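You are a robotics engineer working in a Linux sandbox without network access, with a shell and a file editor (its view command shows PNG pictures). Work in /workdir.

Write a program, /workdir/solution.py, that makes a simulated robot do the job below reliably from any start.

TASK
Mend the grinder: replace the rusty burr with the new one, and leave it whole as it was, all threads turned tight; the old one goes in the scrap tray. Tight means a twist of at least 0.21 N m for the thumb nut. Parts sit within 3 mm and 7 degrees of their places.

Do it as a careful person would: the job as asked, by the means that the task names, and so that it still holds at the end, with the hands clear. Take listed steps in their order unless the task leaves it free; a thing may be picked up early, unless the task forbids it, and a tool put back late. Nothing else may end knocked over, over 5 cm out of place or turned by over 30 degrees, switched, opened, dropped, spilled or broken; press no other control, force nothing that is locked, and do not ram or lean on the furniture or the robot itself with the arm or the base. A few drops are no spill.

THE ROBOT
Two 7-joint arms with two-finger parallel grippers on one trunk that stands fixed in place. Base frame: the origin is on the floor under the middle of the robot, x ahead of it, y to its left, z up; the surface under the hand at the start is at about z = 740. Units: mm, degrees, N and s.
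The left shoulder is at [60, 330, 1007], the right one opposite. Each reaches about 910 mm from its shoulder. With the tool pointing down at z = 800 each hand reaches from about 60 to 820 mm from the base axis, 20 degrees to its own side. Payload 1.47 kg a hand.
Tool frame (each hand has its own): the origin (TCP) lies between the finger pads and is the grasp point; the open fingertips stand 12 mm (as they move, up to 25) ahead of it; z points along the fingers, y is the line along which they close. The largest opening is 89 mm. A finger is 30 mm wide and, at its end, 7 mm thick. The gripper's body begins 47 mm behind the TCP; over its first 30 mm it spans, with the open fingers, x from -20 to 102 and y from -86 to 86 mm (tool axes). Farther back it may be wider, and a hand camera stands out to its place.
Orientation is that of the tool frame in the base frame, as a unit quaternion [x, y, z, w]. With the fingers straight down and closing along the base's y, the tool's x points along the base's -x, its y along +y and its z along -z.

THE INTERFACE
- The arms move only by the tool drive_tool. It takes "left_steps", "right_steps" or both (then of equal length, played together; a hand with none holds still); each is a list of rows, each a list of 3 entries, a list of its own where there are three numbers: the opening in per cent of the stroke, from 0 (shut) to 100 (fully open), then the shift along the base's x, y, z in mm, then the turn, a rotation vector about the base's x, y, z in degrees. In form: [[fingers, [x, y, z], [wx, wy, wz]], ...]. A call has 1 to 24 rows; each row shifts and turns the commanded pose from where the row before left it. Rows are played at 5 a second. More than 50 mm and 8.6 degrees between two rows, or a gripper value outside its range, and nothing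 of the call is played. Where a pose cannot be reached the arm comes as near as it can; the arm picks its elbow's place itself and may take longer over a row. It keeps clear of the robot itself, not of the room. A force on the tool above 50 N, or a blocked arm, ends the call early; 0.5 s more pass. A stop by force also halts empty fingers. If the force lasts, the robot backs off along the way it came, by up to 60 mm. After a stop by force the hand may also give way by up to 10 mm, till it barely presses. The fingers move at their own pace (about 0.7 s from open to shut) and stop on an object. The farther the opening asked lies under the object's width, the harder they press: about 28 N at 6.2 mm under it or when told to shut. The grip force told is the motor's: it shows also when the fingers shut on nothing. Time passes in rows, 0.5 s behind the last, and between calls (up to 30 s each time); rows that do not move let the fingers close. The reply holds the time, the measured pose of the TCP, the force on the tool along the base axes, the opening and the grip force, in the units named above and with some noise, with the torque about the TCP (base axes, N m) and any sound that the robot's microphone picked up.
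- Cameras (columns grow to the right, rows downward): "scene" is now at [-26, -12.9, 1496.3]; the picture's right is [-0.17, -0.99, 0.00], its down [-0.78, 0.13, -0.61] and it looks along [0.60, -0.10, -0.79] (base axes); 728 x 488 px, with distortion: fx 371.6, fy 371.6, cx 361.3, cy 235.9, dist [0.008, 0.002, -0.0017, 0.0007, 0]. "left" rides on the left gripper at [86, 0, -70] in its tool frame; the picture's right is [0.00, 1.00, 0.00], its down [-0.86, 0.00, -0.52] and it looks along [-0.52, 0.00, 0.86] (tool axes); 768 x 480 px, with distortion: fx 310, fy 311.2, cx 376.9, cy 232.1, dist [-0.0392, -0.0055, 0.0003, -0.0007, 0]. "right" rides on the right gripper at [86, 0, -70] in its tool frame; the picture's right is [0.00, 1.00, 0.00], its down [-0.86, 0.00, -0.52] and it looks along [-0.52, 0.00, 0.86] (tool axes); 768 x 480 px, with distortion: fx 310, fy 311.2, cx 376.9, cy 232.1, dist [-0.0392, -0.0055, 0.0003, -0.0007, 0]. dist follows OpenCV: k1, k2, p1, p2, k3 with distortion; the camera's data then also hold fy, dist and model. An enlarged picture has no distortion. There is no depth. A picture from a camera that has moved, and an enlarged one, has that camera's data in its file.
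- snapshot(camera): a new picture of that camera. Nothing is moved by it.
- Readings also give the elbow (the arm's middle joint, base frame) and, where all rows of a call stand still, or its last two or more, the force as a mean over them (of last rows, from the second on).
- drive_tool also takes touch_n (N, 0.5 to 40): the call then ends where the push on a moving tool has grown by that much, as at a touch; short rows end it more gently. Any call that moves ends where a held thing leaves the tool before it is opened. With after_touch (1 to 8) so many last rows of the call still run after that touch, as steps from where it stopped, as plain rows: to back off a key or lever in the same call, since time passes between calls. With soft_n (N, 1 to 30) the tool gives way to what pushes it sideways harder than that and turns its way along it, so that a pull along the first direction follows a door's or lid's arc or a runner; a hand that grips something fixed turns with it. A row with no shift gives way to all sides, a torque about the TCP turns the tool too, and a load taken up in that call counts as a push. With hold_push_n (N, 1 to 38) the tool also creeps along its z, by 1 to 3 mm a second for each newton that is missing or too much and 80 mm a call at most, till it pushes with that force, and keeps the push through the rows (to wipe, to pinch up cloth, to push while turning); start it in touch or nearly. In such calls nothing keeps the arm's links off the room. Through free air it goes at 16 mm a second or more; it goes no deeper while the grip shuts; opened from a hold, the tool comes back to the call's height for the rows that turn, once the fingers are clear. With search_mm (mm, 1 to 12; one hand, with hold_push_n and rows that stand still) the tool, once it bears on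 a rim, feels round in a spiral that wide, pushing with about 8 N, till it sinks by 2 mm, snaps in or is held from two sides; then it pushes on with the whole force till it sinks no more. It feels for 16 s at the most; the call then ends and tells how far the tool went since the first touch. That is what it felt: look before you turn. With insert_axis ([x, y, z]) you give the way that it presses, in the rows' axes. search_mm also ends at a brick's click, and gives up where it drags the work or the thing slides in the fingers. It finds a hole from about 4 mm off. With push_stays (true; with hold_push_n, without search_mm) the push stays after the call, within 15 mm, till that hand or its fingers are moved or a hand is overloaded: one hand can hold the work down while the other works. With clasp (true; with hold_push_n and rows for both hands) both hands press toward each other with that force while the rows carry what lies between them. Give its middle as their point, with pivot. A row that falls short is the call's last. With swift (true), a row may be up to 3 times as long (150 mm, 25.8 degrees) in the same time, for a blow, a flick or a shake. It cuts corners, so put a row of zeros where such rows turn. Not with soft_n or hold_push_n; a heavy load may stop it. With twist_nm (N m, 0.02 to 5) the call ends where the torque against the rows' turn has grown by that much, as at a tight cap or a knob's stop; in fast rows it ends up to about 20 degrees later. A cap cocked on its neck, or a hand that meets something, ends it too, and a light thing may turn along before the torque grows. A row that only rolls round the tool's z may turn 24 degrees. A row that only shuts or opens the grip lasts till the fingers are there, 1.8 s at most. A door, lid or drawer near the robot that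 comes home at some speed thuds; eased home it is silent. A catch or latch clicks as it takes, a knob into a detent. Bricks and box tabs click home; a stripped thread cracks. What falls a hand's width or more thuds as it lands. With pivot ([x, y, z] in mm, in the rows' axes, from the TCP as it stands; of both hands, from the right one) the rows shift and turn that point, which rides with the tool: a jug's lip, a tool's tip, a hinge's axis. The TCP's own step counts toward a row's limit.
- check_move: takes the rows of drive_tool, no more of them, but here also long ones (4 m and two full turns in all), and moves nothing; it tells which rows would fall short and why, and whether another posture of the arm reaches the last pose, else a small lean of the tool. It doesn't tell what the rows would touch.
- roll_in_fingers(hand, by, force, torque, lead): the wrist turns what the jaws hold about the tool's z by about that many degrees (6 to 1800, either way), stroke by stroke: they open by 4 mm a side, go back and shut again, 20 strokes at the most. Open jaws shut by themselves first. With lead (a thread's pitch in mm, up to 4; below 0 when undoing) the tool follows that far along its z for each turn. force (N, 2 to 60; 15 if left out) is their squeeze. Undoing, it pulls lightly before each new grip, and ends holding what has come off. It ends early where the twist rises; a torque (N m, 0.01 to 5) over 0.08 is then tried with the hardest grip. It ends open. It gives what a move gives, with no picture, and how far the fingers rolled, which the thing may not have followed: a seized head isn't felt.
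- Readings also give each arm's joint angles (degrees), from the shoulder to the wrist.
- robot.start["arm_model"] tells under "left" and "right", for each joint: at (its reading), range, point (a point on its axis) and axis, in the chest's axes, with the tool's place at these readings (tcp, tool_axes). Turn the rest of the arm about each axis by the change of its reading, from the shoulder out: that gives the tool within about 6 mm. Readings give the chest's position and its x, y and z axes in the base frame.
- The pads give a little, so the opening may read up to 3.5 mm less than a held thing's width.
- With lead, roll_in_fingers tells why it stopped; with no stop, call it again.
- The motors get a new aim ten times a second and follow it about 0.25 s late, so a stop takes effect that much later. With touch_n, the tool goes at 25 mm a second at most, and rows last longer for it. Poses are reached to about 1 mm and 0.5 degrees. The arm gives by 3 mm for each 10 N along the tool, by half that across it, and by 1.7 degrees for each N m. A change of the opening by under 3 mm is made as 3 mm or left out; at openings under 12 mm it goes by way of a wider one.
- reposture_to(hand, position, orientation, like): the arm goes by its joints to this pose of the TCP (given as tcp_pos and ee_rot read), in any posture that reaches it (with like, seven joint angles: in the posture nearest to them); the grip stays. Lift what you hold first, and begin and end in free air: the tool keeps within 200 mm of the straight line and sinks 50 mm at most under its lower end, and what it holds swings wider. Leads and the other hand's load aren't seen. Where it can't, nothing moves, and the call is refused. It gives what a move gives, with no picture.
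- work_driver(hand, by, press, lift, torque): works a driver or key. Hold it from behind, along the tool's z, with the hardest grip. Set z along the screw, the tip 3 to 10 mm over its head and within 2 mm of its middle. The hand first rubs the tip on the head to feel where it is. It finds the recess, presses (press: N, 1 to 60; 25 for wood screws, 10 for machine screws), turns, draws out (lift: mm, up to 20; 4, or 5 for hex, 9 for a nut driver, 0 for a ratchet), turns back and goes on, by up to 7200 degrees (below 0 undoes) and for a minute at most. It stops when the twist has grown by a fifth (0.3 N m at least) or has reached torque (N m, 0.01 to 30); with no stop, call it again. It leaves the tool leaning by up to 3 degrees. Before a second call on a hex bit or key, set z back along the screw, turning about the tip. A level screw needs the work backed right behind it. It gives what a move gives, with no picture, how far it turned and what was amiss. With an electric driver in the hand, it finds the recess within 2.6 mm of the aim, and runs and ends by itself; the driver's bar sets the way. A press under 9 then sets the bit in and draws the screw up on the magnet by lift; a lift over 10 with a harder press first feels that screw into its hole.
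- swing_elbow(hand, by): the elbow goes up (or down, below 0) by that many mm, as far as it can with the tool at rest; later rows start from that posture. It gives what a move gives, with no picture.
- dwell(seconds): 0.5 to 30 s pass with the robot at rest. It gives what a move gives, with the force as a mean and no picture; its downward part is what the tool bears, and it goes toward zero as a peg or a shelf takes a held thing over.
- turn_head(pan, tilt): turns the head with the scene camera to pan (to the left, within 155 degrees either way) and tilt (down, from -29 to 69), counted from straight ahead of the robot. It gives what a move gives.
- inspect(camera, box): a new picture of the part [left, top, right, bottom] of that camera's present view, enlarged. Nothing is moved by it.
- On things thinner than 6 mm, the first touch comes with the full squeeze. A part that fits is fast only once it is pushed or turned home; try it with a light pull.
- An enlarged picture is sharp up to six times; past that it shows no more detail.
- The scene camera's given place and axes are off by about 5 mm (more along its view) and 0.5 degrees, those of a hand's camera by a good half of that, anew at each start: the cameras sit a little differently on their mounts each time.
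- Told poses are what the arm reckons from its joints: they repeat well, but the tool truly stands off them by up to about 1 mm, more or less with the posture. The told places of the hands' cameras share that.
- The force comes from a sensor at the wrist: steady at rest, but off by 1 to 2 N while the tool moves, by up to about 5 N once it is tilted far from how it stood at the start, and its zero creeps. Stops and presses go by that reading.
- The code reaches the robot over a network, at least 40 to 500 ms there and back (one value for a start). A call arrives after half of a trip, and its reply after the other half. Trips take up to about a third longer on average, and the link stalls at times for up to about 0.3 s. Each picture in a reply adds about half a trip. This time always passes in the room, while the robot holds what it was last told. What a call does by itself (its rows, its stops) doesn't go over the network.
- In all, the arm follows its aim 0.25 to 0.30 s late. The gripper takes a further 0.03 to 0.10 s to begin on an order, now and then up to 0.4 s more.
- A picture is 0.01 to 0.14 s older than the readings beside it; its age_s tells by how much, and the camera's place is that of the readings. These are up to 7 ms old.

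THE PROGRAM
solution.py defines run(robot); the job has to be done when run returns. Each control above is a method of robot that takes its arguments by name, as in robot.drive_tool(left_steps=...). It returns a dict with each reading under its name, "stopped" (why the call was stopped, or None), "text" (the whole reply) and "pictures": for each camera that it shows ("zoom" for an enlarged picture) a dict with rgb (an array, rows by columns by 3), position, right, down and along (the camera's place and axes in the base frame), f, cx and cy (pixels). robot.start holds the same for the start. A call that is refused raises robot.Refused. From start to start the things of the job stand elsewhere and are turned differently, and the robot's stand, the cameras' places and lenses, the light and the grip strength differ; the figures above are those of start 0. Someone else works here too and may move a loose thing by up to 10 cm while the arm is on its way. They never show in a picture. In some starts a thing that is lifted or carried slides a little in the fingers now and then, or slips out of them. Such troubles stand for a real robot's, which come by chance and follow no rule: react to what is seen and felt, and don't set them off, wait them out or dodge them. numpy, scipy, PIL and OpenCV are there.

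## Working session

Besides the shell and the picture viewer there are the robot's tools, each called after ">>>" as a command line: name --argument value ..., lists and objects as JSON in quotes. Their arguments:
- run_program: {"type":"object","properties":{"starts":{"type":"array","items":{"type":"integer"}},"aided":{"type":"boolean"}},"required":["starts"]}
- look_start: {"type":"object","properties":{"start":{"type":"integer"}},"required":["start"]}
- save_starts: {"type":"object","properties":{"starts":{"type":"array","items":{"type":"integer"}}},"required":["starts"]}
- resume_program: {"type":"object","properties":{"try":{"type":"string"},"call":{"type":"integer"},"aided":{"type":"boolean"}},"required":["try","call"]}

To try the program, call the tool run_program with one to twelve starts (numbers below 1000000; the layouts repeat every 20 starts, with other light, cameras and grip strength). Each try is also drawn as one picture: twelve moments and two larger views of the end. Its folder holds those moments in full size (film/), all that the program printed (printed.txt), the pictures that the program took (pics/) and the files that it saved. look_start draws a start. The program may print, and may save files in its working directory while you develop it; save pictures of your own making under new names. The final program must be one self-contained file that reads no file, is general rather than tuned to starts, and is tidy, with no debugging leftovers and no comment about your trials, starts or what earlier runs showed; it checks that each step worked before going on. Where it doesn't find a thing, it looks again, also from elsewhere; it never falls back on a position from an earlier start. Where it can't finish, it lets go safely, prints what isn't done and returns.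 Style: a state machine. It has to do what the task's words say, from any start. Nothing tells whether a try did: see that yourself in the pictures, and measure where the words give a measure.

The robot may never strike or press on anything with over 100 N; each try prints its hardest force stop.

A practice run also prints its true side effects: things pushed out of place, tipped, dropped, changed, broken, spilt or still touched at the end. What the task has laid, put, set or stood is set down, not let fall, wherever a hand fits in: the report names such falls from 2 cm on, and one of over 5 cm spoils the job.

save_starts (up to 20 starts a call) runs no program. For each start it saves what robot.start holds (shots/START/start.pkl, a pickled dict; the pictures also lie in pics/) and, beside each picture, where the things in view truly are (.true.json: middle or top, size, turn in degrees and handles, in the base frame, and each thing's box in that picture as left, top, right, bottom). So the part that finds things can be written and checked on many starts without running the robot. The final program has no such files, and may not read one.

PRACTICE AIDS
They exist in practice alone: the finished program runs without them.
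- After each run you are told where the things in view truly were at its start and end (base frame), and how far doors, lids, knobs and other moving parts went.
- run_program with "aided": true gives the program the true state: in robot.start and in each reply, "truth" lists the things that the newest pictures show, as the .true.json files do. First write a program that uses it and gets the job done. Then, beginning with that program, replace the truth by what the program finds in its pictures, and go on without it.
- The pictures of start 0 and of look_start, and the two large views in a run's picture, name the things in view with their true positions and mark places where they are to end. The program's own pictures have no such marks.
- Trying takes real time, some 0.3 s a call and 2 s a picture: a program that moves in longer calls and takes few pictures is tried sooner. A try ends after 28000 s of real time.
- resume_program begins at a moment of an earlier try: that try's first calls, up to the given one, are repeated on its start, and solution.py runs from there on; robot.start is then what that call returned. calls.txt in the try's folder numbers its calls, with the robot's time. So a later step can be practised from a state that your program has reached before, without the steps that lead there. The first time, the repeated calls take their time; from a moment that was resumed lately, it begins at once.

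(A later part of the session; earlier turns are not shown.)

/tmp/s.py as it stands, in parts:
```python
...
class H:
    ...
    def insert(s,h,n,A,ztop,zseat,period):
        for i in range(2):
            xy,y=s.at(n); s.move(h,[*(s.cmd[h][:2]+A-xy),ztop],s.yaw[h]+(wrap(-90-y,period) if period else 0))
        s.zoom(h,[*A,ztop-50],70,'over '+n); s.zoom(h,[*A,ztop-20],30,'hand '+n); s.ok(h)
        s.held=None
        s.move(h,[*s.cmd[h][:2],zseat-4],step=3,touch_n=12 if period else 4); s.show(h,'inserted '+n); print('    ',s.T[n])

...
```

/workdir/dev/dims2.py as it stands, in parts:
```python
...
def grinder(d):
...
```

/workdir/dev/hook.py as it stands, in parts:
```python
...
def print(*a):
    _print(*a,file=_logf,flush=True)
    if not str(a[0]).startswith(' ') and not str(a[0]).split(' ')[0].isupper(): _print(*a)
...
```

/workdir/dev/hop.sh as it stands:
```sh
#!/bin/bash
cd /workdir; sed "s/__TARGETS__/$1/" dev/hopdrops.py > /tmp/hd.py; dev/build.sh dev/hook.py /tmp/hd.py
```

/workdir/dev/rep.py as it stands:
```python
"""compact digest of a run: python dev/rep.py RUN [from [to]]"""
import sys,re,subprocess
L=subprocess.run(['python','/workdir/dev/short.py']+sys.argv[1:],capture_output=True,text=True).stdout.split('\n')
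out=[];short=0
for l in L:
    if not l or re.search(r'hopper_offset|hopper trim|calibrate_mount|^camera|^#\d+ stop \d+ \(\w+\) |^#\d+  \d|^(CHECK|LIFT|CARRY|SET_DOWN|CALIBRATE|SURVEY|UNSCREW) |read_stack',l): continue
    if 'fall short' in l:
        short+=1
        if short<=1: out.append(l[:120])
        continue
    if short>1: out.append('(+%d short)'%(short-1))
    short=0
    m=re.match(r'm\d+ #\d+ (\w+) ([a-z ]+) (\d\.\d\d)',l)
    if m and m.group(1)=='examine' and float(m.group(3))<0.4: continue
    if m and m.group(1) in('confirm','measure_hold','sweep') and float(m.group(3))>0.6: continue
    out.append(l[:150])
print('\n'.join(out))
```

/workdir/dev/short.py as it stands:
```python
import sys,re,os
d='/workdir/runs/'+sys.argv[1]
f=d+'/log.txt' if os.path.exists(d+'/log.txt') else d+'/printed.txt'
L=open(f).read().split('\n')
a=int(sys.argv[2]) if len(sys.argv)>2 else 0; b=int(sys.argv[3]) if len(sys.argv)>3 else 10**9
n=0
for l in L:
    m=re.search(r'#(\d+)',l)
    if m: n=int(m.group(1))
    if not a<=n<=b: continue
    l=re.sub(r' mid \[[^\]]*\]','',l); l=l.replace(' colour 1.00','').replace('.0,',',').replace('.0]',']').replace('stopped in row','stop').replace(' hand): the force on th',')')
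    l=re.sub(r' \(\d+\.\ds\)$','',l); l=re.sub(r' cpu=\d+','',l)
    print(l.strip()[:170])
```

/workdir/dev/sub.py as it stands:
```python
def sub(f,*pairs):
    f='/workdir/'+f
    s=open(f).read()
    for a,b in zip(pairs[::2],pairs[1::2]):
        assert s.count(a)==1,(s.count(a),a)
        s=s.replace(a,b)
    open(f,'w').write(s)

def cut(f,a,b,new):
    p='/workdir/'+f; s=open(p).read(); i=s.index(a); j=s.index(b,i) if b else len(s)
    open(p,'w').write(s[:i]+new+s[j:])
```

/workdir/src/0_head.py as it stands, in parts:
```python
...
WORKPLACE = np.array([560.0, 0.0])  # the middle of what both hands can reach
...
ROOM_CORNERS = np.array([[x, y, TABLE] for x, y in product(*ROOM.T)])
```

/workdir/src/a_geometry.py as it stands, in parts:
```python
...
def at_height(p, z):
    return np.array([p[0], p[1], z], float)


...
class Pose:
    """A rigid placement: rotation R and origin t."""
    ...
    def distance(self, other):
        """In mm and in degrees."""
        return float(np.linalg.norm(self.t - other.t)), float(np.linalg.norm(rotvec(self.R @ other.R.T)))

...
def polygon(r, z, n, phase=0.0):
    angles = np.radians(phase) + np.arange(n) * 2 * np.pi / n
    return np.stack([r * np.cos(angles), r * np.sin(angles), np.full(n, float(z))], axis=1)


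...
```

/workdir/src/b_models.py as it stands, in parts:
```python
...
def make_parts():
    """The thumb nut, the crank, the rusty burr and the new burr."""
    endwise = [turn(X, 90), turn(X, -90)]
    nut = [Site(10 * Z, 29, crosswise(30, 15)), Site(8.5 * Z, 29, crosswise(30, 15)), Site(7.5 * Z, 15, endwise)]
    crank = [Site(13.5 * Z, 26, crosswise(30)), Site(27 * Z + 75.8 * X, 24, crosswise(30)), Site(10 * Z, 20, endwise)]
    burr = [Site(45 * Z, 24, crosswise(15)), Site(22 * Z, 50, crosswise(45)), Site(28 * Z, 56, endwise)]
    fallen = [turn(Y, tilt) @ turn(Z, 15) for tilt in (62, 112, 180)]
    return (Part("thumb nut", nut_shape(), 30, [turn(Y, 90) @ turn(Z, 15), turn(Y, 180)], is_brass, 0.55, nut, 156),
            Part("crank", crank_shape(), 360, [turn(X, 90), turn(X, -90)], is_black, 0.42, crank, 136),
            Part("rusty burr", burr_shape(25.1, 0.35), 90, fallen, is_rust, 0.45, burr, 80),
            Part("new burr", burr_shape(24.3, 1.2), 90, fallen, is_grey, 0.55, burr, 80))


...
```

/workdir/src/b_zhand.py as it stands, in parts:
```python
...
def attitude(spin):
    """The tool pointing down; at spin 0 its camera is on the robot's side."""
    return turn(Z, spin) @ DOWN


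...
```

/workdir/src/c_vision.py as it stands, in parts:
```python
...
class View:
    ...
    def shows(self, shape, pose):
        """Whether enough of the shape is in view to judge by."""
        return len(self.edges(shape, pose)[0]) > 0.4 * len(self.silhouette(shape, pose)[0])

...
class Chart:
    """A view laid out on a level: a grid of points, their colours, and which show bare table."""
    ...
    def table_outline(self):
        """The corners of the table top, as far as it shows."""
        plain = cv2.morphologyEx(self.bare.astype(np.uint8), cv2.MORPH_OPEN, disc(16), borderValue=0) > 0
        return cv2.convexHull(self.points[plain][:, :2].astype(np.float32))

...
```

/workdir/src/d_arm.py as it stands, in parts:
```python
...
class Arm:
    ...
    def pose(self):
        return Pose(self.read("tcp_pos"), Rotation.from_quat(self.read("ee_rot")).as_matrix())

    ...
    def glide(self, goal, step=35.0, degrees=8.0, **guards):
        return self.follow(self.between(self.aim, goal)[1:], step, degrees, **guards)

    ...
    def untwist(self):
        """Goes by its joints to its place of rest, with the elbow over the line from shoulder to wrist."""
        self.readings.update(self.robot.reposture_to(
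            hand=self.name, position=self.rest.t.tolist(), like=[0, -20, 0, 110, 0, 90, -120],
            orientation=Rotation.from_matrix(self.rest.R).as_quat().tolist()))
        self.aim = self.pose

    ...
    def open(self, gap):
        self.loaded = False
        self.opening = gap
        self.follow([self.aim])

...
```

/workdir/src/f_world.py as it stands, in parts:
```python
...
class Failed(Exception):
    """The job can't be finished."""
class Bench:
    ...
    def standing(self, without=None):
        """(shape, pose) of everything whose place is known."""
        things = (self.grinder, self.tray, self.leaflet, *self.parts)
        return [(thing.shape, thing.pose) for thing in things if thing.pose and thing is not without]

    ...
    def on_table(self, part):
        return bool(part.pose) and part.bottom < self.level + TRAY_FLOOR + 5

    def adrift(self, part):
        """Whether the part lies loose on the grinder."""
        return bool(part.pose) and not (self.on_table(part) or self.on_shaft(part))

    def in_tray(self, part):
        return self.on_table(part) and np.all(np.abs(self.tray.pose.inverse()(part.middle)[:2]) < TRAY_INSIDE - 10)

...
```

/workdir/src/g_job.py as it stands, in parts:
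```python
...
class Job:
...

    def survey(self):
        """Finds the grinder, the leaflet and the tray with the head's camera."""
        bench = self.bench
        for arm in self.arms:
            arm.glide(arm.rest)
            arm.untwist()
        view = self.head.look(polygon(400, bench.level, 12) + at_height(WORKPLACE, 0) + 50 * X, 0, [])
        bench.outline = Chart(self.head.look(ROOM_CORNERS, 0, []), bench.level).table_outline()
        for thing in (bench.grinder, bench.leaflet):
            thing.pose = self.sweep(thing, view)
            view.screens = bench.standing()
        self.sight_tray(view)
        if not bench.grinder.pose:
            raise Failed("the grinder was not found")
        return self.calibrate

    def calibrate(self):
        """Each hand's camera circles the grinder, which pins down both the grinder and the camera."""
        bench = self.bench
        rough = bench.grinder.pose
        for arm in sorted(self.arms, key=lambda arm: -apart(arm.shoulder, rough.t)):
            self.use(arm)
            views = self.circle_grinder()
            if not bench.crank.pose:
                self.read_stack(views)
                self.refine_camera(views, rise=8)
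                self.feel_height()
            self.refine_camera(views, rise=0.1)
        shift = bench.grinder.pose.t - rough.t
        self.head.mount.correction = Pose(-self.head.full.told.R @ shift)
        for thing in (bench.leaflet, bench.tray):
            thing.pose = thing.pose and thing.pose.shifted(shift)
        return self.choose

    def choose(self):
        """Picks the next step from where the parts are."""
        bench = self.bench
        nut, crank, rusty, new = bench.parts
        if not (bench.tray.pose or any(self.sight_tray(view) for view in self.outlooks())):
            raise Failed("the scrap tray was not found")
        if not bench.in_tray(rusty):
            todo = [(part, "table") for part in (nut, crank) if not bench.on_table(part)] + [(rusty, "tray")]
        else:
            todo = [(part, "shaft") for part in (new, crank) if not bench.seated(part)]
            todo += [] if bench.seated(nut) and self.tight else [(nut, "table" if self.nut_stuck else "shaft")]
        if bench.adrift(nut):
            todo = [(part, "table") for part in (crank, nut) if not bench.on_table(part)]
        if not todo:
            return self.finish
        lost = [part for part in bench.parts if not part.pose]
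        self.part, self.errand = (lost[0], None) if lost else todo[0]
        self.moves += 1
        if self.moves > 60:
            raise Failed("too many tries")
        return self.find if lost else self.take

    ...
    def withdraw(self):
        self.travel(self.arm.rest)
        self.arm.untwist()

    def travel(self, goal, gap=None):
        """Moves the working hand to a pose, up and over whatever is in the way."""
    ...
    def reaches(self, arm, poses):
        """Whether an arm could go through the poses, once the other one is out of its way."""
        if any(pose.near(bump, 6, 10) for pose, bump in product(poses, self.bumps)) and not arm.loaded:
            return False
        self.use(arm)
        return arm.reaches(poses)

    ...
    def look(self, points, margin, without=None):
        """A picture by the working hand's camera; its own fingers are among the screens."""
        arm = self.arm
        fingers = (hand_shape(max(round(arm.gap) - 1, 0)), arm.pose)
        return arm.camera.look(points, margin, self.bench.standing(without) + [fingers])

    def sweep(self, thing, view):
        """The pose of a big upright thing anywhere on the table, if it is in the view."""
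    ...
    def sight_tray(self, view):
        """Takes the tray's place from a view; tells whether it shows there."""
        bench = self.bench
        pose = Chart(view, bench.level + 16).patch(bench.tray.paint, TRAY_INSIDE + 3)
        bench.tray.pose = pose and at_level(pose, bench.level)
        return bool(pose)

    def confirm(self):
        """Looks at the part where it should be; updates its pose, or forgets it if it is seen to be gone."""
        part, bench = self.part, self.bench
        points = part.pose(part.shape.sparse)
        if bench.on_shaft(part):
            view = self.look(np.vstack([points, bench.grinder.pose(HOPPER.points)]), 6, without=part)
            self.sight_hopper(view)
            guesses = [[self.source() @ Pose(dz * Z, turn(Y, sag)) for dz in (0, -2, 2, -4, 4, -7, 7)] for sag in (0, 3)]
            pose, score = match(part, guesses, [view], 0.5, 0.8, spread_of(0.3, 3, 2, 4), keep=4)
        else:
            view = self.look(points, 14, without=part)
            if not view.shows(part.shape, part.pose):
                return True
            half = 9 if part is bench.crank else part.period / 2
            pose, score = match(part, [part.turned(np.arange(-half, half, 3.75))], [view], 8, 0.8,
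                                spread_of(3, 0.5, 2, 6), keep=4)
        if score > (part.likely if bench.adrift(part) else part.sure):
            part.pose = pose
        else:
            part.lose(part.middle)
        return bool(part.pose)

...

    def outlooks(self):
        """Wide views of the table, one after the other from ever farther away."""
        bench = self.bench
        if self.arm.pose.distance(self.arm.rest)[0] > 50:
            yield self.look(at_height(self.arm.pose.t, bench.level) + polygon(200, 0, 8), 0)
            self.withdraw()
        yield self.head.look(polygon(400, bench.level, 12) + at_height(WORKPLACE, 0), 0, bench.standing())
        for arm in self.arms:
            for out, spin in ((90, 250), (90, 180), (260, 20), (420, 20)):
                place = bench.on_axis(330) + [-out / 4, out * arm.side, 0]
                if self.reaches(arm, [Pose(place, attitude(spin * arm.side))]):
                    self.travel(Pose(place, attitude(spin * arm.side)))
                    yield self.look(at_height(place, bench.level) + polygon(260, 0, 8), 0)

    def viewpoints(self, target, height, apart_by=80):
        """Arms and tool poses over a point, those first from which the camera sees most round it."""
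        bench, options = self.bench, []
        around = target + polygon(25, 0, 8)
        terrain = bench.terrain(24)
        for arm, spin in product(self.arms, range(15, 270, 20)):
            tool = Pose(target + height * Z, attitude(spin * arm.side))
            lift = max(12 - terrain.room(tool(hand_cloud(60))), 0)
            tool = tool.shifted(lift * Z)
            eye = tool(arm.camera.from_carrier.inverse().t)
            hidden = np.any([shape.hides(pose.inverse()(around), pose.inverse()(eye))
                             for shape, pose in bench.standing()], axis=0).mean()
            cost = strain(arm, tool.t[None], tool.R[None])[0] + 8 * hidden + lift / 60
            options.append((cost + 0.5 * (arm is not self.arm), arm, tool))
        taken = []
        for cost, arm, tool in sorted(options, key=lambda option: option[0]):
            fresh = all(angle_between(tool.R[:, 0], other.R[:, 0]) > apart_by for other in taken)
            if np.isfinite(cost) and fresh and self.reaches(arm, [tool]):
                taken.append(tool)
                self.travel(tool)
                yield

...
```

```bash
cd /workdir && python dev/rep.py 026_start8 | cut -c1-160 | head -120
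```

```text
m001 #6 sweep leaflet 0.56 [702.3 75.1 740.1 yaw -10.6 tilt 0]
#15 stop 17 (left hand): the force on t 23 [570.7, -10.4, 936.7] F [0, 0.2, 0.8] T [0, 0.04, -0.01] gap 0.0 J7 -39.1
FIND #24 t=71 right new burr None
strays #25 hand []  TRUE [613, 146, 768] yaw 47.0 tilt 0
strays #28 head [[608, 148], [183, -47], [183, 68]]  TRUE [613, 146, 768] yaw 47.0 tilt 0
m013 #32 examine new burr 0.92 [613.6 145.9 740.8 yaw 46.4 tilt 0.2] TRUE [613, 146, 768] yaw 47.0 tilt 0
TAKE #32 t=84 left thumb nut table
plan left from [572. -11. 925.] spin 75 lean 0 to [410.  30. 769.] spin 75 lean 0 goal [410.0 30.0 740.7 yaw -0.2 tilt 0] cost 0.4
plan left from - to [410.  31. 770.] spin 133 lean 1 goal [410.0 30.0 740.7 yaw -120.2 tilt 0] cost 0.4
TAKE #103 t=206 left crank table
plan left from [570. -10. 906.] spin 90 lean 0 to [450. 207. 770.] spin 90 lean 0 goal [450.1 207.3 740.7 yaw -90.2 tilt 0] cost 0.0
DROP crank off [-14. -23.   0.]
The crank slipped out of the fingers.
RECOVER #115 t=225 left crank table
FIND #118 t=231 left crank None
m030 #131 search_hopper crank 0.09 [569.7 -10.5 877.4 yaw -104.0 tilt 0.7] colour 0.63 TRUE [494, -189, 757] yaw 87.0 tilt 87
m031 #131 tumbled crank 0.21 [639.4 -64.6 871.3 yaw 81.3 tilt 109.1] TRUE [494, -189, 757] yaw 87.0 tilt 87
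m032 #131 tumbled crank 0.26 [645.9 3.4 888.9 yaw -92.3 tilt 110.2] TRUE [494, -189, 757] yaw 87.0 tilt 87
strays #132 hand [[631, 121], [648, -47]]  TRUE [494, -189, 757] yaw 87.0 tilt 87
m036 #140 examine crank 0.42 [626.9 -59.9 740.7 yaw 90.0 tilt 0.6] TRUE [494, -189, 757] yaw 87.0 tilt 87
strays #143 head [[189, -257], [198, -331], [198, -213]]  TRUE [494, -189, 757] yaw 87.0 tilt 87
#148 left hand would fall short: row 2 (row 2: the arm would meet the other arm; short by 17.0 mm and 0.0 degrees; no cl
#152 left hand would fall short: row 1, 2, 3, 4, 5 (row 1: the arm would meet the other arm; short by 0.0 mm and 6.0 deg
(+5 short)
strays #170 hand [[201, 22], [198, -21], [203, 66]]  TRUE [494, -189, 757] yaw 87.0 tilt 87
strays #182 hand [[648, -44]]  TRUE [494, -189, 757] yaw 87.0 tilt 87
strays #185 hand []  TRUE [494, -189, 757] yaw 87.0 tilt 87
strays #188 hand []  TRUE [494, -189, 757] yaw 87.0 tilt 87
strays #193 hand [[204, -46], [201, -3], [206, -90]]  TRUE [494, -189, 757] yaw 87.0 tilt 87
strays #202 hand [[645, -58], [630, 119]]  TRUE [494, -189, 757] yaw 87.0 tilt 87
strays #205 hand []  TRUE [494, -189, 757] yaw 87.0 tilt 87
strays #208 hand []  TRUE [494, -189, 757] yaw 87.0 tilt 87
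m069 #219 search_hopper crank 0.08 [568.8 -9.0 876.8 yaw -101.6 tilt 0.8] colour 0.67 TRUE [494, -189, 757] yaw 87.0 tilt 87
m070 #219 tumbled crank 0.22 [639.7 -61.3 871.5 yaw 81.0 tilt 110.8] TRUE [494, -189, 757] yaw 87.0 tilt 87
m071 #219 tumbled crank 0.24 [645.7 -55.9 859.3 yaw 88.5 tilt 110.8] TRUE [494, -189, 757] yaw 87.0 tilt 87
m073 #224 examine crank 0.79 [473.1 -227.4 757.9 yaw 87.6 tilt 88.2] TRUE [494, -189, 757] yaw 87.0 tilt 87
TAKE #224 t=466 right rusty burr tray
plan right from [570. -10. 881.] spin -90 lean 0 to [ 486. -192.  805.] spin -90 lean 0 goal [486.2 -191.7 744.7 yaw -90.0 tilt 0] cost 0.0
plan right from - to [ 485. -193.  805.] spin -90 lean 0 goal [486.2 -191.7 744.7 yaw -90.0 tilt 0] cost 0.0
#241 stop 4 (right hand): the force on t 5 [484.4, -193.1, 824.4] F [0.3, -0.1, -2.2] T [0.01, 0.05, -0.02] gap 24.0 J7 -70.2
m080 #245 confirm rusty burr 0.19 [488.3 -186.9 763.8 yaw -94.3 tilt 0.3] TRUE [519, -192, 770] yaw -90.0 tilt 60
FIND #245 t=494 right rusty burr None
strays #246 hand [[551, -212]]  TRUE [519, -192, 770] yaw -90.0 tilt 60
m082 #249 examine rusty burr 0.51 [494.8 -194.2 752.8 yaw -2.8 tilt 61.8] TRUE [519, -192, 770] yaw -90.0 tilt 60
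m086 #252 examine rusty burr 0.53 [491.9 -192.2 752.4 yaw -0.9 tilt 60.8] TRUE [519, -192, 770] yaw -90.0 tilt 60
TAKE #255 t=506 right new burr shaft
plan left from [613. 146. 801.] spin 46 lean 0 to [572. -11. 881.] spin 90 lean 0 goal [571.7 -11.3 820.7 yaw 89.8 tilt 0] cost 0.0
plan left from - to [572. -11. 881.] spin 90 lean 0 goal [571.7 -11.3 820.7 yaw 89.8 tilt 0] cost 0.0
MOUNT #269 t=531 left new burr shaft
TAKE #277 t=544 left crank shaft
plan right from [ 482. -232.  786.] spin -93 lean 17 to [ 299. -132.  781.] spin -90 lean 15 goal [288.9 -127.3 753.7 yaw 89.8 tilt 90] cost 9.8
plan right from - to [ 298. -131.  784.] spin -91 lean 17 goal [288.9 -127.3 753.7 yaw 89.8 tilt 90] cost 9.8
#295 stop 8 (right hand): the force on t 24 [297.4, -130.1, 782.4] F [0.3, -0.7, 0.3] T [0.03, 0.04, -0.02] gap 20.0 J7 -27.7
TAKE #299 t=573 right crank shaft
plan right from [ 321. -127.  771.] spin -1 lean 59 to [436. 147. 773.] spin -30 lean 30 goal [451.2 137.7 740.7 yaw 59.8 tilt 0] cost 3.8
plan right from - to [436. 147. 774.] spin -30 lean 29 goal [451.2 137.7 740.7 yaw 59.8 tilt 0] cost 3.8
#314 stop 6 (right hand): the force on t 24 [436, 147.6, 774.7] F [0.3, -0.1, -1] T [-0.03, -0.04, -0.01] gap 25.9 J7 -61.0
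TAKE #318 t=599 right crank shaft
plan left from [453. 137. 770.] spin 240 lean 0 to [571. -10. 906.] spin 90 lean 0 goal [570.5 -10.0 876.7 yaw -90.2 tilt 0] cost 0.0
plan left from - to [571. -10. 905.] spin 90 lean 1 goal [570.5 -10.0 876.7 yaw -90.2 tilt 0] cost 0.0
MOUNT #335 t=628 left crank shaft
#340 stop 12 (left hand): the force on t 15 [570.5, -11, 919.3] F [-0.5, -0.1, -1.2] T [0.09, -0.01, 0] gap 25.9 J7 -32.1
#341 SEARCH stop 1 (left hand): it sank and bears again, or is held from two sides; the commanded pose is now the measured one | ['time: 649.5', "left
#341 stop 1 (left hand): it sank and bea 1 [569.8, -10.8, 904.3] F [0.3, 0.6, -0.2] T [0.07, -0.01, 0] gap 25.9 J7 -32.0
TAKE #345 t=653 left thumb nut shaft
plan left from [411.  30. 769.] spin 74 lean 1 to [570. -10. 925.] spin 75 lean 0 goal [570.3 -9.5 896.7 yaw -120.2 tilt 0] cost 0.4
plan left from - to [570.  -9. 927.] spin 75 lean 1 goal [570.3 -9.5 896.7 yaw -120.2 tilt 0] cost 0.4
MOUNT #361 t=678 left thumb nut shaft
#365 stop 11 (left hand): the force on t 15 [570.5, -9.2, 934] F [-0.4, -0.3, 0.1] T [0.02, -0.03, 0.01] gap 28.8 J7 -62.3
SCREW #366 t=684 left thumb nut shaft
#405 stop 20 (left hand): the torque gre 20 [569, -10.8, 924.5] F [-1.2, -0.3, -0.1] T [0.01, -0.07, -0.04] gap 28.8 J7 -119.9
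TIGHTEN #405 t=788 left thumb nut shaft
FINISH #421 t=806 left thumb nut shaft
The grinder is mended.
```

```bash
cd /workdir && python - <<'EOF'
import re,glob,collections,numpy as np
S=collections.defaultdict(list)
for f in glob.glob('runs/02[3-9]_*/log.txt'):
    for l in open(f):
        m=re.search(r'#\d+ (confirm|measure_hold|examine|search_hopper|match_tumbled|read_stack) ([a-z ]+) (\d\.\d\d) .* mid \[([^\]]*)\].*TRUE \[([^\]]*)\] yaw \S+ tilt (\S+)',l)
        if not m: continue
        mid=np.array(m.group(4).split(),float); tr=np.array(m.group(5).split(','),float)
        tilt=float(re.search(r'tilt (\S+?)\]',l).group(1))
        ok=np.linalg.norm(mid-tr)<7 and abs(tilt-float(m.group(6)))<15
        far=np.linalg.norm(mid-tr)>40
        S[m.group(2),m.group(1),'ok' if ok else 'far' if far else 'near'].append(float(m.group(3)))
for k in sorted(S):
    v=np.sort(S[k]); print(k,len(v),v[:6] if k[2]=='ok' else v[::-1][:6])
EOF
```

```text
('crank', 'confirm', 'far') 1 [0.05]
('crank', 'confirm', 'near') 1 [0.04]
('crank', 'confirm', 'ok') 243 [0.41 0.43 0.49 0.52 0.53 0.54]
('crank', 'examine', 'far') 75 [0.42 0.42 0.39 0.37 0.37 0.37]
('crank', 'examine', 'near') 40 [0.31 0.29 0.27 0.27 0.27 0.27]
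('crank', 'examine', 'ok') 23 [0.18 0.23 0.23 0.31 0.32 0.33]
('crank', 'measure_hold', 'near') 2 [0.52 0.52]
('crank', 'measure_hold', 'ok') 114 [0.44 0.51 0.54 0.57 0.59 0.59]
('crank', 'read_stack', 'ok') 37 [0.49 0.5  0.52 0.52 0.52 0.53]
('crank', 'search_hopper', 'far') 6 [0.12 0.1  0.09 0.09 0.08 0.07]
('crank', 'search_hopper', 'ok') 1 [0.63]
('new burr', 'confirm', 'far') 2 [0.12 0.01]
('new burr', 'confirm', 'ok') 128 [0.66 0.73 0.76 0.77 0.77 0.8 ]
('new burr', 'examine', 'far') 19 [0.25 0.23 0.22 0.21 0.2  0.2 ]
('new burr', 'examine', 'near') 139 [0.26 0.25 0.24 0.24 0.23 0.23]
('new burr', 'examine', 'ok') 46 [0.13 0.84 0.87 0.88 0.89 0.89]
('new burr', 'measure_hold', 'ok') 78 [0.66 0.69 0.71 0.73 0.75 0.75]
('new burr', 'search_hopper', 'far') 8 [0.15 0.15 0.14 0.14 0.13 0.13]
('new burr', 'search_hopper', 'near') 4 [0.13 0.13 0.13 0.12]
('rusty burr', 'confirm', 'near') 2 [0.43 0.19]
('rusty burr', 'confirm', 'ok') 133 [0.61 0.61 0.64 0.66 0.67 0.67]
('rusty burr', 'examine', 'far') 14 [0.13 0.09 0.08 0.06 0.04 0.04]
('rusty burr', 'examine', 'near') 9 [0.27 0.27 0.22 0.19 0.19 0.18]
('rusty burr', 'examine', 'ok') 2 [0.51 0.53]
('rusty burr', 'measure_hold', 'ok') 38 [0.62 0.74 0.74 0.74 0.74 0.76]
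('rusty burr', 'search_hopper', 'far') 6 [0.17 0.16 0.15 0.15 0.15 0.14]
('rusty burr', 'search_hopper', 'near') 3 [0.17 0.17 0.14]
('rusty burr', 'search_hopper', 'ok') 8 [0.51 0.57 0.59 0.59 0.59 0.61]
('thumb nut', 'confirm', 'far') 1 [0.16]
('thumb nut', 'confirm', 'ok') 352 [0.27 0.64 0.72 0.73 0.75 0.76]
('thumb nut', 'examine', 'near') 14 [0.56 0.55 0.54 0.52 0.52 0.37]
('thumb nut', 'examine', 'ok') 7 [0.7  0.73 0.74 0.76 0.77 0.77]
('thumb nut', 'match_tumbled', 'ok') 2 [0.55 0.56]
('thumb nut', 'measure_hold', 'ok') 151 [0.61 0.75 0.78 0.8  0.82 0.83]
('thumb nut', 'read_stack', 'ok') 37 [0.58 0.61 0.62 0.62 0.65 0.67]
('thumb nut', 'search_hopper', 'far') 5 [0.04 0.03 0.02 0.02 0.01]
```

```bash
cd /workdir && grep -E "measure_hold crank 0\.(4|5[0-4])|confirm crank 0\.4|confirm rusty burr 0\.43" runs/02[3-9]_*/log.txt | cut -c1-220
```

```text
runs/023_start10/log.txt:   m030 #117 confirm crank 0.49 [567.7 -60.6 875.3 yaw -89.2 tilt 1.4] mid [568.2 -98.5 895.4] colour 1.00 TRUE [570.0, -98.0, 896.0] yaw -90.0 tilt 3 (0.3s)
runs/023_start10/log.txt:   m052 #195 confirm crank 0.41 [568.2 -58.3 878.6 yaw -90.0 tilt 0.9] mid [567.9 -95.7 899.4] colour 1.00 TRUE [570.0, -98.0, 896.0] yaw -90.0 tilt 3 (0.2s)
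runs/024_start22/log.txt:   m051 #204 confirm crank 0.43 [331.6 -28.4 740.2 yaw -4.3 tilt 0.9] mid [369.1 -31.4 760.8] colour 0.76 TRUE [371.0, -32.0, 761.0] yaw 0.0 tilt 0 (0.3s)
runs/024_start35/log.txt:   m027 #112 measure_hold crank 0.52 [567.3 48.1 928.2 yaw -89.3 tilt 10.7] mid [565.9   7.8 942.7] colour 1.00 TRUE [569.0, 1.0, 938.0] yaw -89.0 tilt 8 (0.5s)
runs/026_start11/log.txt:   m055 #195 measure_hold crank 0.51 [353.0 47.9 770.0 yaw 0.8 tilt 0.3] mid [390.5  48.4 790.9] colour 1.00 TRUE [391.0, 49.0, 791.0] yaw 1.0 tilt 0 (0.4s)
runs/026_start11/log.txt:   m056 #196 measure_hold crank 0.44 [353.0 47.7 769.5 yaw 0.7 tilt 0.5] mid [390.5  48.1 790.2] colour 1.00 TRUE [391.0, 49.0, 791.0] yaw 1.0 tilt 0 (1.1s)
runs/026_start11/log.txt:   m057 #199 measure_hold crank 0.54 [567.4 -62.6 923.2 yaw -89.8 tilt 0.1] mid [ 567.4 -100.   944.3] colour 1.00 TRUE [569.0, -99.0, 945.0] yaw -90.0 tilt 0 (0.5s)
runs/026_start3/log.txt:   m061 #238 confirm rusty burr 0.43 [568.0 61.5 888.0 yaw -119.1 tilt 157.9] mid [567.1  72.  862.1] colour 1.00 TRUE [568.0, 66.0, 873.0] yaw -56.0 tilt 22 (0.3s)
runs/026_start6/log.txt:   m027 #110 measure_hold crank 0.52 [569.6 35.3 929.9 yaw -91.6 tilt 7.4] mid [569.1  -4.4 946. ] colour 1.00 TRUE [569.0, 0.0, 928.0] yaw -91.0 tilt 20 (0.4s)
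```

```bash
cd /workdir && python - <<'EOF'
import sys; sys.path.insert(0,'dev')
from sub import *
sub('src/b_models.py','is_black, 0.42, crank','is_black, 0.47, crank')
sub('src/g_job.py','''        if score > (part.likely if bench.adrift(part) else part.sure):
''','''        if score > part.likely:
''','''            todo = [(part, "table") for part in (nut, crank) if not bench.on_table(part)] + [(rusty, "tray")]
''','''            todo = [(part, "table") for part in (nut, crank) if not bench.on_table(part)]
            todo += [(part, "table") for part in (nut, crank, new) if bench.in_tray(part)] + [(rusty, "tray")]
''')
cut('src/g_job.py','    def survey(self):','    def calibrate(self):','''    def survey(self):
        """Finds the table, the grinder, the leaflet and the tray: from the head, else from all round."""
        bench = self.bench
        for arm in self.arms:
            arm.glide(arm.rest)
            arm.untwist()
        bench.outline = Chart(self.head.look(ROOM_CORNERS, 0, []), bench.level).table_outline()
        if bench.outline is None:
            raise Failed("the table was not seen")
        for view in self.outlooks():
            for thing in (bench.grinder, bench.leaflet):
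                thing.pose = thing.pose or self.sweep(thing, view)
                view.screens += [(thing.shape, thing.pose)] if thing.pose else []
            if not bench.tray.pose:
                self.sight_tray(view)
            if bench.grinder.pose and bench.leaflet.pose:
                break
        if not bench.grinder.pose:
            raise Failed("the grinder was not found")
        return self.calibrate

''')
cut('src/g_job.py','    def outlooks(self):','    def viewpoints(','''    def outlooks(self):
        """Wide views of the table: from where the hand is, from the head, and from each hand all round."""
        bench = self.bench
        if self.arm.pose.distance(self.arm.rest)[0] > 50:
            yield self.look(at_height(self.arm.pose.t, bench.level) + polygon(200, 0, 8), 0)
            self.withdraw()
        yield self.head.look(at_height(WORKPLACE, bench.level) + 50 * X + polygon(400, 0, 12), 0, bench.standing())
        centre = bench.grinder.pose.t if bench.grinder.pose else at_height(WORKPLACE, bench.level)
        for arm in self.arms:
            for out, spin in ((90, 250), (90, 180), (260, 20), (420, 20)):
                tool = Pose(centre + [-out / 4, out * arm.side, 330], attitude(spin * arm.side))
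                if self.reaches(arm, [tool]):
                    self.travel(tool)
                    yield self.look(at_height(tool.t, bench.level) + polygon(260, 0, 8), 0)

''')
sub('src/c_vision.py','''        """The corners of the table top, as far as it shows."""''','''        """The corners of the table top, as far as it shows; None if it doesn't."""''',
'''        return cv2.convexHull(self.points[plain][:, :2].astype(np.float32))''','''        return cv2.convexHull(self.points[plain][:, :2].astype(np.float32)) if plain.any() else None''')
EOF
dev/hop.sh "['thumb nut','thumb nut2','thumb nut','thumb nut2','rusty burr','new burr']"; awk 'length>120{print FILENAME": "FNR": "length}' src/*.py
```

```text
src/c_vision.py: 246: 123
src/c_vision.py: 305: 122
src/e_plan.py: 53: 121
src/e_plan.py: 95: 122
src/g_job.py: 103: 121
src/g_job.py: 499: 121
src/g_job.py: 615: 122
```

>>> run_program --starts '[0,1,2,3,4,5,6,7,8,9,10,11]' --aided true

```text
start 0: the program ran to its end; ended at 629 s after 307 calls; force stops 0; side effects: none; picture: runs/030_start0/film.png
truly, at the start (base frame, mm): burr middle [603.0, 192.0, 768.0], turned -52.0 degrees; grinder crank middle [570.0, 2.0, 897.0], turned -90.0 degrees; thumb nut middle [570.0, 40.0, 903.0], turned -90.0 degrees; rusty burr middle [570.0, 40.0, 848.0], turned -90.0 degrees; scrap top [465.0, -223.0, 744.0], turned -60.0 degrees; scrap tray middle [465.0, -223.0, 751.0], turned -60.0 degrees
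truly, at the end (base frame, mm): burr middle [570.0, 39.0, 848.0], turned 0.0 degrees; grinder crank middle [570.0, 3.0, 897.0], turned -90.0 degrees; thumb nut middle [570.0, 40.0, 903.0], turned 11.0 degrees; rusty burr middle [474.0, -224.0, 772.0], turned -91.0 degrees; scrap top [465.0, -223.0, 744.0], turned -60.0 degrees; scrap tray middle [465.0, -223.0, 751.0], turned -60.0 degrees
The new burr slipped out of the fingers.
The thumb nut slipped out of the fingers.
The grinder is mended.

start 1: the program ran to its end; ended at 731 s after 384 calls; force stops 0; side effects: none; picture: runs/030_start1/film.png
truly, at the start (base frame, mm): burr middle [671.0, -85.0, 768.0], turned 172.0 degrees; grinder crank middle [570.0, 2.0, 897.0], turned -90.0 degrees; thumb nut middle [570.0, 40.0, 903.0], turned -90.0 degrees; rusty burr middle [570.0, 40.0, 848.0], turned -90.0 degrees; scrap top [543.0, -192.0, 744.0], turned -61.0 degrees; scrap tray middle [543.0, -192.0, 751.0], turned -61.0 degrees
truly, at the end (base frame, mm): burr middle [570.0, 40.0, 848.0], turned 180.0 degrees; grinder crank middle [570.0, 3.0, 897.0], turned -90.0 degrees; thumb nut middle [570.0, 40.0, 903.0], turned 10.0 degrees; rusty burr middle [535.0, -194.0, 766.0], turned -163.0 degrees; scrap top [543.0, -192.0, 744.0], turned -61.0 degrees; scrap tray middle [543.0, -192.0, 751.0], turned -61.0 degrees
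The rusty burr slipped out of the fingers.
The rusty burr slipped out of the fingers.
The grinder is mended.

start 2: the program ran to its end; ended at 770 s after 343 calls; force stops 0; side effects: none; picture: runs/030_start2/film.png
truly, at the start (base frame, mm): burr middle [429.0, -16.0, 768.0], turned -110.0 degrees; grinder crank middle [570.0, 2.0, 897.0], turned -90.0 degrees; thumb nut middle [570.0, 40.0, 903.0], turned -90.0 degrees; rusty burr middle [570.0, 40.0, 848.0], turned -90.0 degrees; scrap top [621.0, -228.0, 744.0], turned -90.0 degrees
truly, at the end (base frame, mm): burr middle [570.0, 40.0, 848.0], turned -90.0 degrees; grinder crank middle [369.0, 109.0, 761.0], turned -91.0 degrees; thumb nut middle [541.0, 57.0, 855.0], turned -16.0 degrees; rusty burr middle [624.0, -225.0, 772.0], turned -90.0 degrees; scrap top [621.0, -228.0, 744.0], turned -90.0 degrees; scrap tray middle [621.0, -228.0, 751.0], turned -90.0 degrees
The crank slipped out of the fingers.
The thumb nut slipped out of the fingers.
The thumb nut slipped out of the fingers.
Giving up: there is no way to move the thumb nut.
Not done: the crank on the shaft, the thumb nut on and tight.

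start 3: the program ran to its end; ended at 898 s after 445 calls; force stops 0; side effects: none; picture: runs/030_start3/film.png
truly, at the start (base frame, mm): burr middle [380.0, 56.0, 768.0], turned 151.0 degrees; grinder crank middle [570.0, 2.0, 897.0], turned -90.0 degrees; thumb nut middle [570.0, 40.0, 903.0], turned -90.0 degrees; rusty burr middle [570.0, 40.0, 848.0], turned -90.0 degrees; scrap top [633.0, -221.0, 744.0], turned -57.0 degrees
truly, at the end (base frame, mm): burr middle [571.0, 39.0, 848.0], turned -180.0 degrees; grinder crank middle [371.0, 89.0, 761.0], turned -90.0 degrees; thumb nut middle [537.0, 27.0, 855.0], turned 118.0 degrees; rusty burr middle [631.0, -220.0, 772.0], turned -89.0 degrees; scrap top [633.0, -221.0, 744.0], turned -57.0 degrees
The rusty burr slipped out of the fingers.
The thumb nut slipped out of the fingers.
The crank slipped out of the fingers.
The thumb nut slipped out of the fingers.
Giving up: there is no way to move the thumb nut.
Not done: the crank on the shaft, the thumb nut on and tight.

start 4: the program ran to its end; ended at 396 s after 173 calls; force stops 0; side effects: none; picture: runs/030_start4/film.png
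truly, at the start (base frame, mm): burr middle [520.0, 227.0, 768.0], turned 56.0 degrees; grinder crank middle [570.0, 2.0, 897.0], turned -90.0 degrees; thumb nut middle [570.0, 40.0, 903.0], turned -90.0 degrees; rusty burr middle [570.0, 40.0, 848.0], turned -90.0 degrees; scrap top [489.0, -161.0, 744.0], turned -80.0 degrees; scrap tray middle [489.0, -161.0, 751.0], turned -80.0 degrees
truly, at the end (base frame, mm): burr middle [520.0, 227.0, 768.0], turned 56.0 degrees; grinder crank middle [370.0, 89.0, 761.0], turned -91.0 degrees; thumb nut middle [549.0, 17.0, 855.0], turned 118.0 degrees; rusty burr middle [570.0, 39.0, 848.0], turned -90.0 degrees; scrap top [489.0, -161.0, 744.0], turned -80.0 degrees; scrap tray middle [489.0, -161.0, 751.0], turned -80.0 degrees
The thumb nut slipped out of the fingers.
The thumb nut slipped out of the fingers.
Giving up: there is no way to move the thumb nut.
Not done: the rusty burr in the scrap tray, the new burr on the shaft, the crank on the shaft, the thumb nut on and tight.

start 5: the program ran to its end; ended at 685 s after 362 calls; force stops 0; side effects: none; picture: runs/030_start5/film.png
truly, at the start (base frame, mm): burr middle [622.0, 189.0, 768.0], turned -166.0 degrees; grinder crank middle [570.0, 2.0, 897.0], turned -90.0 degrees; thumb nut middle [570.0, 40.0, 903.0], turned -90.0 degrees; rusty burr middle [570.0, 40.0, 848.0], turned -90.0 degrees; scrap top [499.0, -178.0, 744.0], turned -81.0 degrees; scrap tray middle [499.0, -178.0, 751.0], turned -81.0 degrees
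truly, at the end (base frame, mm): burr middle [570.0, 40.0, 848.0], turned 180.0 degrees; grinder crank middle [570.0, 3.0, 897.0], turned -91.0 degrees; thumb nut middle [570.0, 40.0, 903.0], turned 125.0 degrees; rusty burr middle [499.0, -176.0, 772.0], turned -90.0 degrees; scrap top [499.0, -178.0, 744.0], turned -81.0 degrees; scrap tray middle [499.0, -178.0, 751.0], turned -81.0 degrees
The thumb nut slipped out of the fingers.
The crank slipped out of the fingers.
The thumb nut slipped out of the fingers.
The grinder is mended.

start 6: the program ran to its end; ended at 527 s after 291 calls; force stops 0; side effects: none; picture: runs/030_start6/film.png
truly, at the start (base frame, mm): burr middle [645.0, 174.0, 768.0], turned -82.0 degrees; grinder crank middle [570.0, 2.0, 897.0], turned -90.0 degrees; thumb nut middle [570.0, 40.0, 903.0], turned -90.0 degrees; rusty burr middle [570.0, 40.0, 848.0], turned -90.0 degrees; scrap top [475.0, -134.0, 744.0], turned -85.0 degrees; scrap tray middle [475.0, -134.0, 751.0], turned -85.0 degrees
truly, at the end (base frame, mm): burr middle [570.0, 40.0, 848.0], turned -90.0 degrees; grinder crank middle [570.0, 3.0, 897.0], turned -90.0 degrees; thumb nut middle [570.0, 40.0, 903.0], turned 10.0 degrees; rusty burr middle [477.0, -136.0, 772.0], turned -91.0 degrees; scrap top [475.0, -134.0, 744.0], turned -85.0 degrees; scrap tray middle [475.0, -134.0, 751.0], turned -85.0 degrees
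The rusty burr slipped out of the fingers.
The grinder is mended.

start 7: the program ran to its end; ended at 497 s after 273 calls; force stops 0; side effects: none; picture: runs/030_start7/film.png
truly, at the start (base frame, mm): burr middle [535.0, 191.0, 768.0], turned -89.0 degrees; grinder crank middle [570.0, 2.0, 897.0], turned -90.0 degrees; thumb nut middle [570.0, 40.0, 903.0], turned -90.0 degrees; rusty burr middle [570.0, 40.0, 848.0], turned -90.0 degrees; scrap top [619.0, -183.0, 744.0], turned -97.0 degrees
truly, at the end (base frame, mm): burr middle [570.0, 40.0, 848.0], turned -90.0 degrees; grinder crank middle [372.0, 89.0, 761.0], turned -89.0 degrees; thumb nut middle [545.0, 61.0, 855.0], turned -46.0 degrees; rusty burr middle [617.0, -183.0, 772.0], turned -90.0 degrees; scrap top [619.0, -183.0, 744.0], turned -97.0 degrees
The crank slipped out of the fingers.
The thumb nut slipped out of the fingers.
Giving up: there is no way to move the thumb nut.
Not done: the crank on the shaft, the thumb nut on and tight.

start 8: the program ran to its end; ended at 562 s after 294 calls; force stops 0; side effects: none; picture: runs/030_start8/film.png
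truly, at the start (base frame, mm): burr middle [613.0, 146.0, 768.0], turned 47.0 degrees; grinder crank middle [570.0, -48.0, 897.0], turned -90.0 degrees; thumb nut middle [570.0, -10.0, 903.0], turned -90.0 degrees; rusty burr middle [570.0, -10.0, 848.0], turned -90.0 degrees; scrap top [481.0, -190.0, 744.0], turned -103.0 degrees; scrap tray middle [481.0, -190.0, 751.0], turned -103.0 degrees
truly, at the end (base frame, mm): burr middle [570.0, -10.0, 848.0], turned 90.0 degrees; grinder crank middle [569.0, -47.0, 897.0], turned -91.0 degrees; thumb nut middle [570.0, -10.0, 903.0], turned 129.0 degrees; rusty burr middle [483.0, -191.0, 772.0], turned -89.0 degrees; scrap top [482.0, -190.0, 744.0], turned -103.0 degrees; scrap tray middle [482.0, -190.0, 751.0], turned -103.0 degrees
The new burr slipped out of the fingers.
The grinder is mended.

start 9: the program ran to its end; ended at 997 s after 478 calls; force stops 0; side effects: none; picture: runs/030_start9/film.png
truly, at the start (base frame, mm): burr middle [521.0, 151.0, 768.0], turned -123.0 degrees; grinder crank middle [570.0, -98.0, 897.0], turned -90.0 degrees; thumb nut middle [570.0, -60.0, 903.0], turned -90.0 degrees; rusty burr middle [570.0, -60.0, 848.0], turned -90.0 degrees; scrap top [558.0, -234.0, 744.0], turned -72.0 degrees
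truly, at the end (base frame, mm): burr middle [570.0, -60.0, 848.0], turned -90.0 degrees; grinder crank middle [570.0, -97.0, 897.0], turned -90.0 degrees; thumb nut middle [570.0, -60.0, 903.0], turned 128.0 degrees; rusty burr middle [557.0, -237.0, 772.0], turned -30.0 degrees; scrap top [558.0, -234.0, 744.0], turned -72.0 degrees; scrap tray middle [558.0, -234.0, 751.0], turned -72.0 degrees
The crank slipped out of the fingers.
The rusty burr slipped out of the fingers.
The rusty burr slipped out of the fingers.
The crank slipped out of the fingers.
The grinder is mended.

start 10: the program ran to its end; ended at 625 s after 315 calls; force stops 0; side effects: none; picture: runs/030_start10/film.png
truly, at the start (base frame, mm): burr middle [594.0, 90.0, 768.0], turned -133.0 degrees; grinder crank middle [570.0, -98.0, 897.0], turned -90.0 degrees; thumb nut middle [570.0, -60.0, 903.0], turned -90.0 degrees; rusty burr middle [570.0, -60.0, 848.0], turned -90.0 degrees; scrap top [498.0, -318.0, 744.0], turned -103.0 degrees
truly, at the end (base frame, mm): burr middle [570.0, -60.0, 848.0], turned -90.0 degrees; grinder crank middle [570.0, -97.0, 897.0], turned -91.0 degrees; thumb nut middle [570.0, -60.0, 903.0], turned -5.0 degrees; rusty burr middle [495.0, -326.0, 766.0], turned 53.0 degrees; scrap top [498.0, -318.0, 744.0], turned -103.0 degrees; scrap tray middle [498.0, -318.0, 751.0], turned -103.0 degrees
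The rusty burr slipped out of the fingers.
The grinder is mended.

start 11: the program ran to its end; ended at 296 s after 132 calls; force stops 0; side effects: none; picture: runs/030_start11/film.png
truly, at the start (base frame, mm): burr middle [528.0, 78.0, 768.0], turned -138.0 degrees; grinder crank middle [570.0, -98.0, 897.0], turned -90.0 degrees; thumb nut middle [570.0, -60.0, 903.0], turned -90.0 degrees; rusty burr middle [570.0, -60.0, 848.0], turned -90.0 degrees; scrap top [568.0, -288.0, 744.0], turned -106.0 degrees; scrap tray middle [568.0, -288.0, 751.0], turned -106.0 degrees
truly, at the end (base frame, mm): burr middle [528.0, 78.0, 768.0], turned -138.0 degrees; grinder crank middle [391.0, -168.0, 761.0], turned -90.0 degrees; thumb nut middle [537.0, -49.0, 855.0], turned -5.0 degrees; rusty burr middle [570.0, -60.0, 848.0], turned -90.0 degrees; scrap top [568.0, -288.0, 744.0], turned -106.0 degrees; scrap tray middle [568.0, -288.0, 751.0], turned -106.0 degrees
The thumb nut slipped out of the fingers.
Giving up: there is no way to move the thumb nut.
Not done: the rusty burr in the scrap tray, the new burr on the shaft, the crank on the shaft, the thumb nut on and tight.
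```

```bash
cd /workdir && for s in 0 2 3 4 5 7 11; do echo == $s; grep -E "DROP|match_tumbled thumb|plan|Giving" runs/030_start$s/log.txt | grep -A2 -E "DROP|match_tumbled" | grep -v "^--" | cut -c1-200 | tail -7; done; python - <<'EOF'
import cv2,glob,numpy as np
rows=[]
for s in (2,3,4,7,11):
    f=sorted(glob.glob('/workdir/runs/030_start%d/m*match_tumbled*'%s))[-1]
    im=cv2.imread(f); rows.append(cv2.resize(im,(1440,300)))
cv2.imwrite('/tmp/a.png',np.vstack(rows))
EOF
```

```text
== 0
   DROP new burr off [-10. -36.   0.]
   plan left from [565.  26. 904.] spin 67 lean 23 to [569.  40. 881.] spin 90 lean 0 goal [568.6 40.0 820.4 yaw 90.0 tilt 0.0] cost 0.0 (0.2s)
   plan left from [567.  26. 904.] spin 90 lean 23 to [569.  40. 881.] spin 90 lean 0 goal [568.6 40.0 820.4 yaw 90.0 tilt 0.0] cost 0.0 (0.2s)
== 2
   m067 #235 match_tumbled thumb nut 0.80 [540.1 19.8 845.9 yaw 68.5 tilt 24.4] mid [542.7  21.4 852.7] colour 1.00 TRUE [542.0, 23.0, 853.0] yaw 126.0 tilt 24 (2.6s)
   plan left from [571.  38. 905.] spin 90 lean 0 to [370. 107. 769.] spin 90 lean 0 goal [370.0 107.3 740.1 yaw -90.0 tilt 0.0] cost 0.0 (0.4s)
   plan left from - to [370. 148. 768.] spin 89 lean 3 goal [370.0 147.3 740.1 yaw -90.0 tilt 0.0] cost 0.0 (0.1s)
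   DROP thumb nut off [-21.  13.   0.]
   m091 #319 match_tumbled thumb nut 0.66 [537.7 57.9 843.0 yaw 13.8 tilt 16.4] mid [539.6  56.9 850.2] colour 1.00 TRUE [541.0, 57.0, 855.0] yaw -16.0 tilt 162 (2.5s)
   plan left from [570.  40. 905.] spin 90 lean 0 to [370. 147. 769.] spin 90 lean 0 goal [370.0 147.3 740.1 yaw -90.0 tilt 0.0] cost 0.0 (0.4s)
   plan left from - to [369. 148. 768.] spin 91 lean 3 goal [370.0 147.3 740.6 yaw -90.0 tilt 0.0] cost 0.0 (0.1s)
== 3
   m065 #241 match_tumbled thumb nut 0.67 [533.3 48.7 853.6 yaw 4.8 tilt 66.7] mid [539.9  46.6 856.5] colour 1.00 TRUE [541.0, 45.0, 856.0] yaw 121.0 tilt 67 (1.9s)
   plan left from [569.  41. 906.] spin 90 lean 0 to [370. 127. 770.] spin 90 lean 0 goal [370.0 127.3 740.7 yaw -90.0 tilt 0.0] cost 0.0 (0.4s)
   plan left from - to [370. 129. 769.] spin 89 lean 3 goal [370.0 127.3 740.7 yaw -90.0 tilt 0.0] cost 0.0 (0.1s)
   DROP thumb nut off [-22. -13.   0.]
   m104 #419 match_tumbled thumb nut 0.62 [532.0 24.6 844.4 yaw 59.9 tilt 26.0] mid [535.1  25.8 851.1] colour 1.00 TRUE [537.0, 27.0, 855.0] yaw 118.0 tilt 154 (1.8s)
   plan left from [570.  39. 906.] spin 90 lean 0 to [370. 127. 770.] spin 90 lean 0 goal [370.0 127.3 740.7 yaw -90.0 tilt 0.0] cost 0.0 (0.3s)
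   plan left from - to [370. 127. 770.] spin 91 lean 3 goal [370.0 127.3 740.7 yaw -90.0 tilt 0.0] cost 0.0 (0.1s)
== 4
   plan left from [569.  40. 909.] spin 90 lean 0 to [370. 127. 773.] spin 90 lean 0 goal [370.0 127.3 740.2 yaw -90.0 tilt 0.0] cost 0.3 (0.5s)
   plan left from - to [370. 128. 772.] spin 90 lean 3 goal [370.0 127.3 740.2 yaw -90.0 tilt 0.0] cost 0.3 (0.1s)
   m037 #138 match_tumbled thumb nut 0.79 [541.4 62.3 846.1 yaw -6.8 tilt 23.1] mid [543.6  60.5 853. ] colour 1.00 TRUE [544.0, 60.0, 853.0] yaw -102.0 tilt 25 (2.0s)
   plan right from [547.  56. 881.] spin -24 lean 23 to [346. -46. 775.] spin -45 lean 0 goal [350.0 -50.0 740.2 yaw -30.0 tilt 0.0] cost 3.6 (2.2s)
   plan right from - to [345. -46. 776.] spin -45 lean 0 goal [350.0 -50.0 740.2 yaw -30.0 tilt 0.0] cost 3.6 (0.1s)
   m045 #170 match_tumbled thumb nut 0.69 [549.2 18.9 862.5 yaw -61.7 tilt 168.7] mid [547.9  18.1 855.1] colour 1.00 TRUE [549.0, 17.0, 855.0] yaw 118.0 tilt 169 (2.3s)
Giving up: there is no way to move the thumb nut.
== 5
   DROP thumb nut off [-28. -12.   0.]
   m025 #116 match_tumbled thumb nut 0.77 [540.6 28.7 845.9 yaw -15.2 tilt 11.4] mid [541.9  29.3 853.3] colour 1.00 TRUE [543.0, 29.0, 853.0] yaw 135.0 tilt 12 (2.4s)
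   plan left from [569.  40. 905.] spin 90 lean 0 to [370. 127. 769.] spin 90 lean 0 goal [370.0 127.3 740.3 yaw -90.0 tilt 0.0] cost 0.0 (0.4s)
   plan left from - to [370. 128. 769.] spin 90 lean 3 goal [370.0 127.3 740.3 yaw -90.0 tilt 0.0] cost 0.0 (0.1s)
== 7
   DROP thumb nut off [-18.  13.   0.]
   m071 #251 match_tumbled thumb nut 0.69 [545.7 61.2 862.6 yaw -14.2 tilt 165.4] mid [544.2  62.4 855.4] colour 1.00 TRUE [545.0, 61.0, 855.0] yaw -46.0 tilt 165 (2.2s)
   plan left from [570.  41. 906.] spin 89 lean 0 to [370. 127. 770.] spin 90 lean 0 goal [370.0 127.3 740.5 yaw -90.0 tilt 0.0] cost 0.0 (0.4s)
   plan left from - to [371. 128. 769.] spin 90 lean 4 goal [370.0 127.3 740.5 yaw -90.0 tilt 0.0] cost 0.0 (0.1s)
== 11
   DROP thumb nut off [-7.  3.  0.]
   m025 #109 match_tumbled thumb nut 0.67 [530.4 -47.3 844.2 yaw -38.7 tilt 27.9] mid [533.7 -48.5 850.8] colour 1.00 TRUE [537.0, -49.0, 855.0] yaw -5.0 tilt 152 (2.7s)
   plan right from [569. -61. 905.] spin -90 lean 0 to [370. -73. 769.] spin -90 lean 0 goal [370.0 -72.7 740.3 yaw -90.0 tilt 0.0] cost 0.0 (0.4s)
   plan right from - to [ 391. -132.  768.] spin -90 lean 3 goal [390.0 -132.7 740.5 yaw -90.0 tilt 0.0] cost 0.0 (0.1s)
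```

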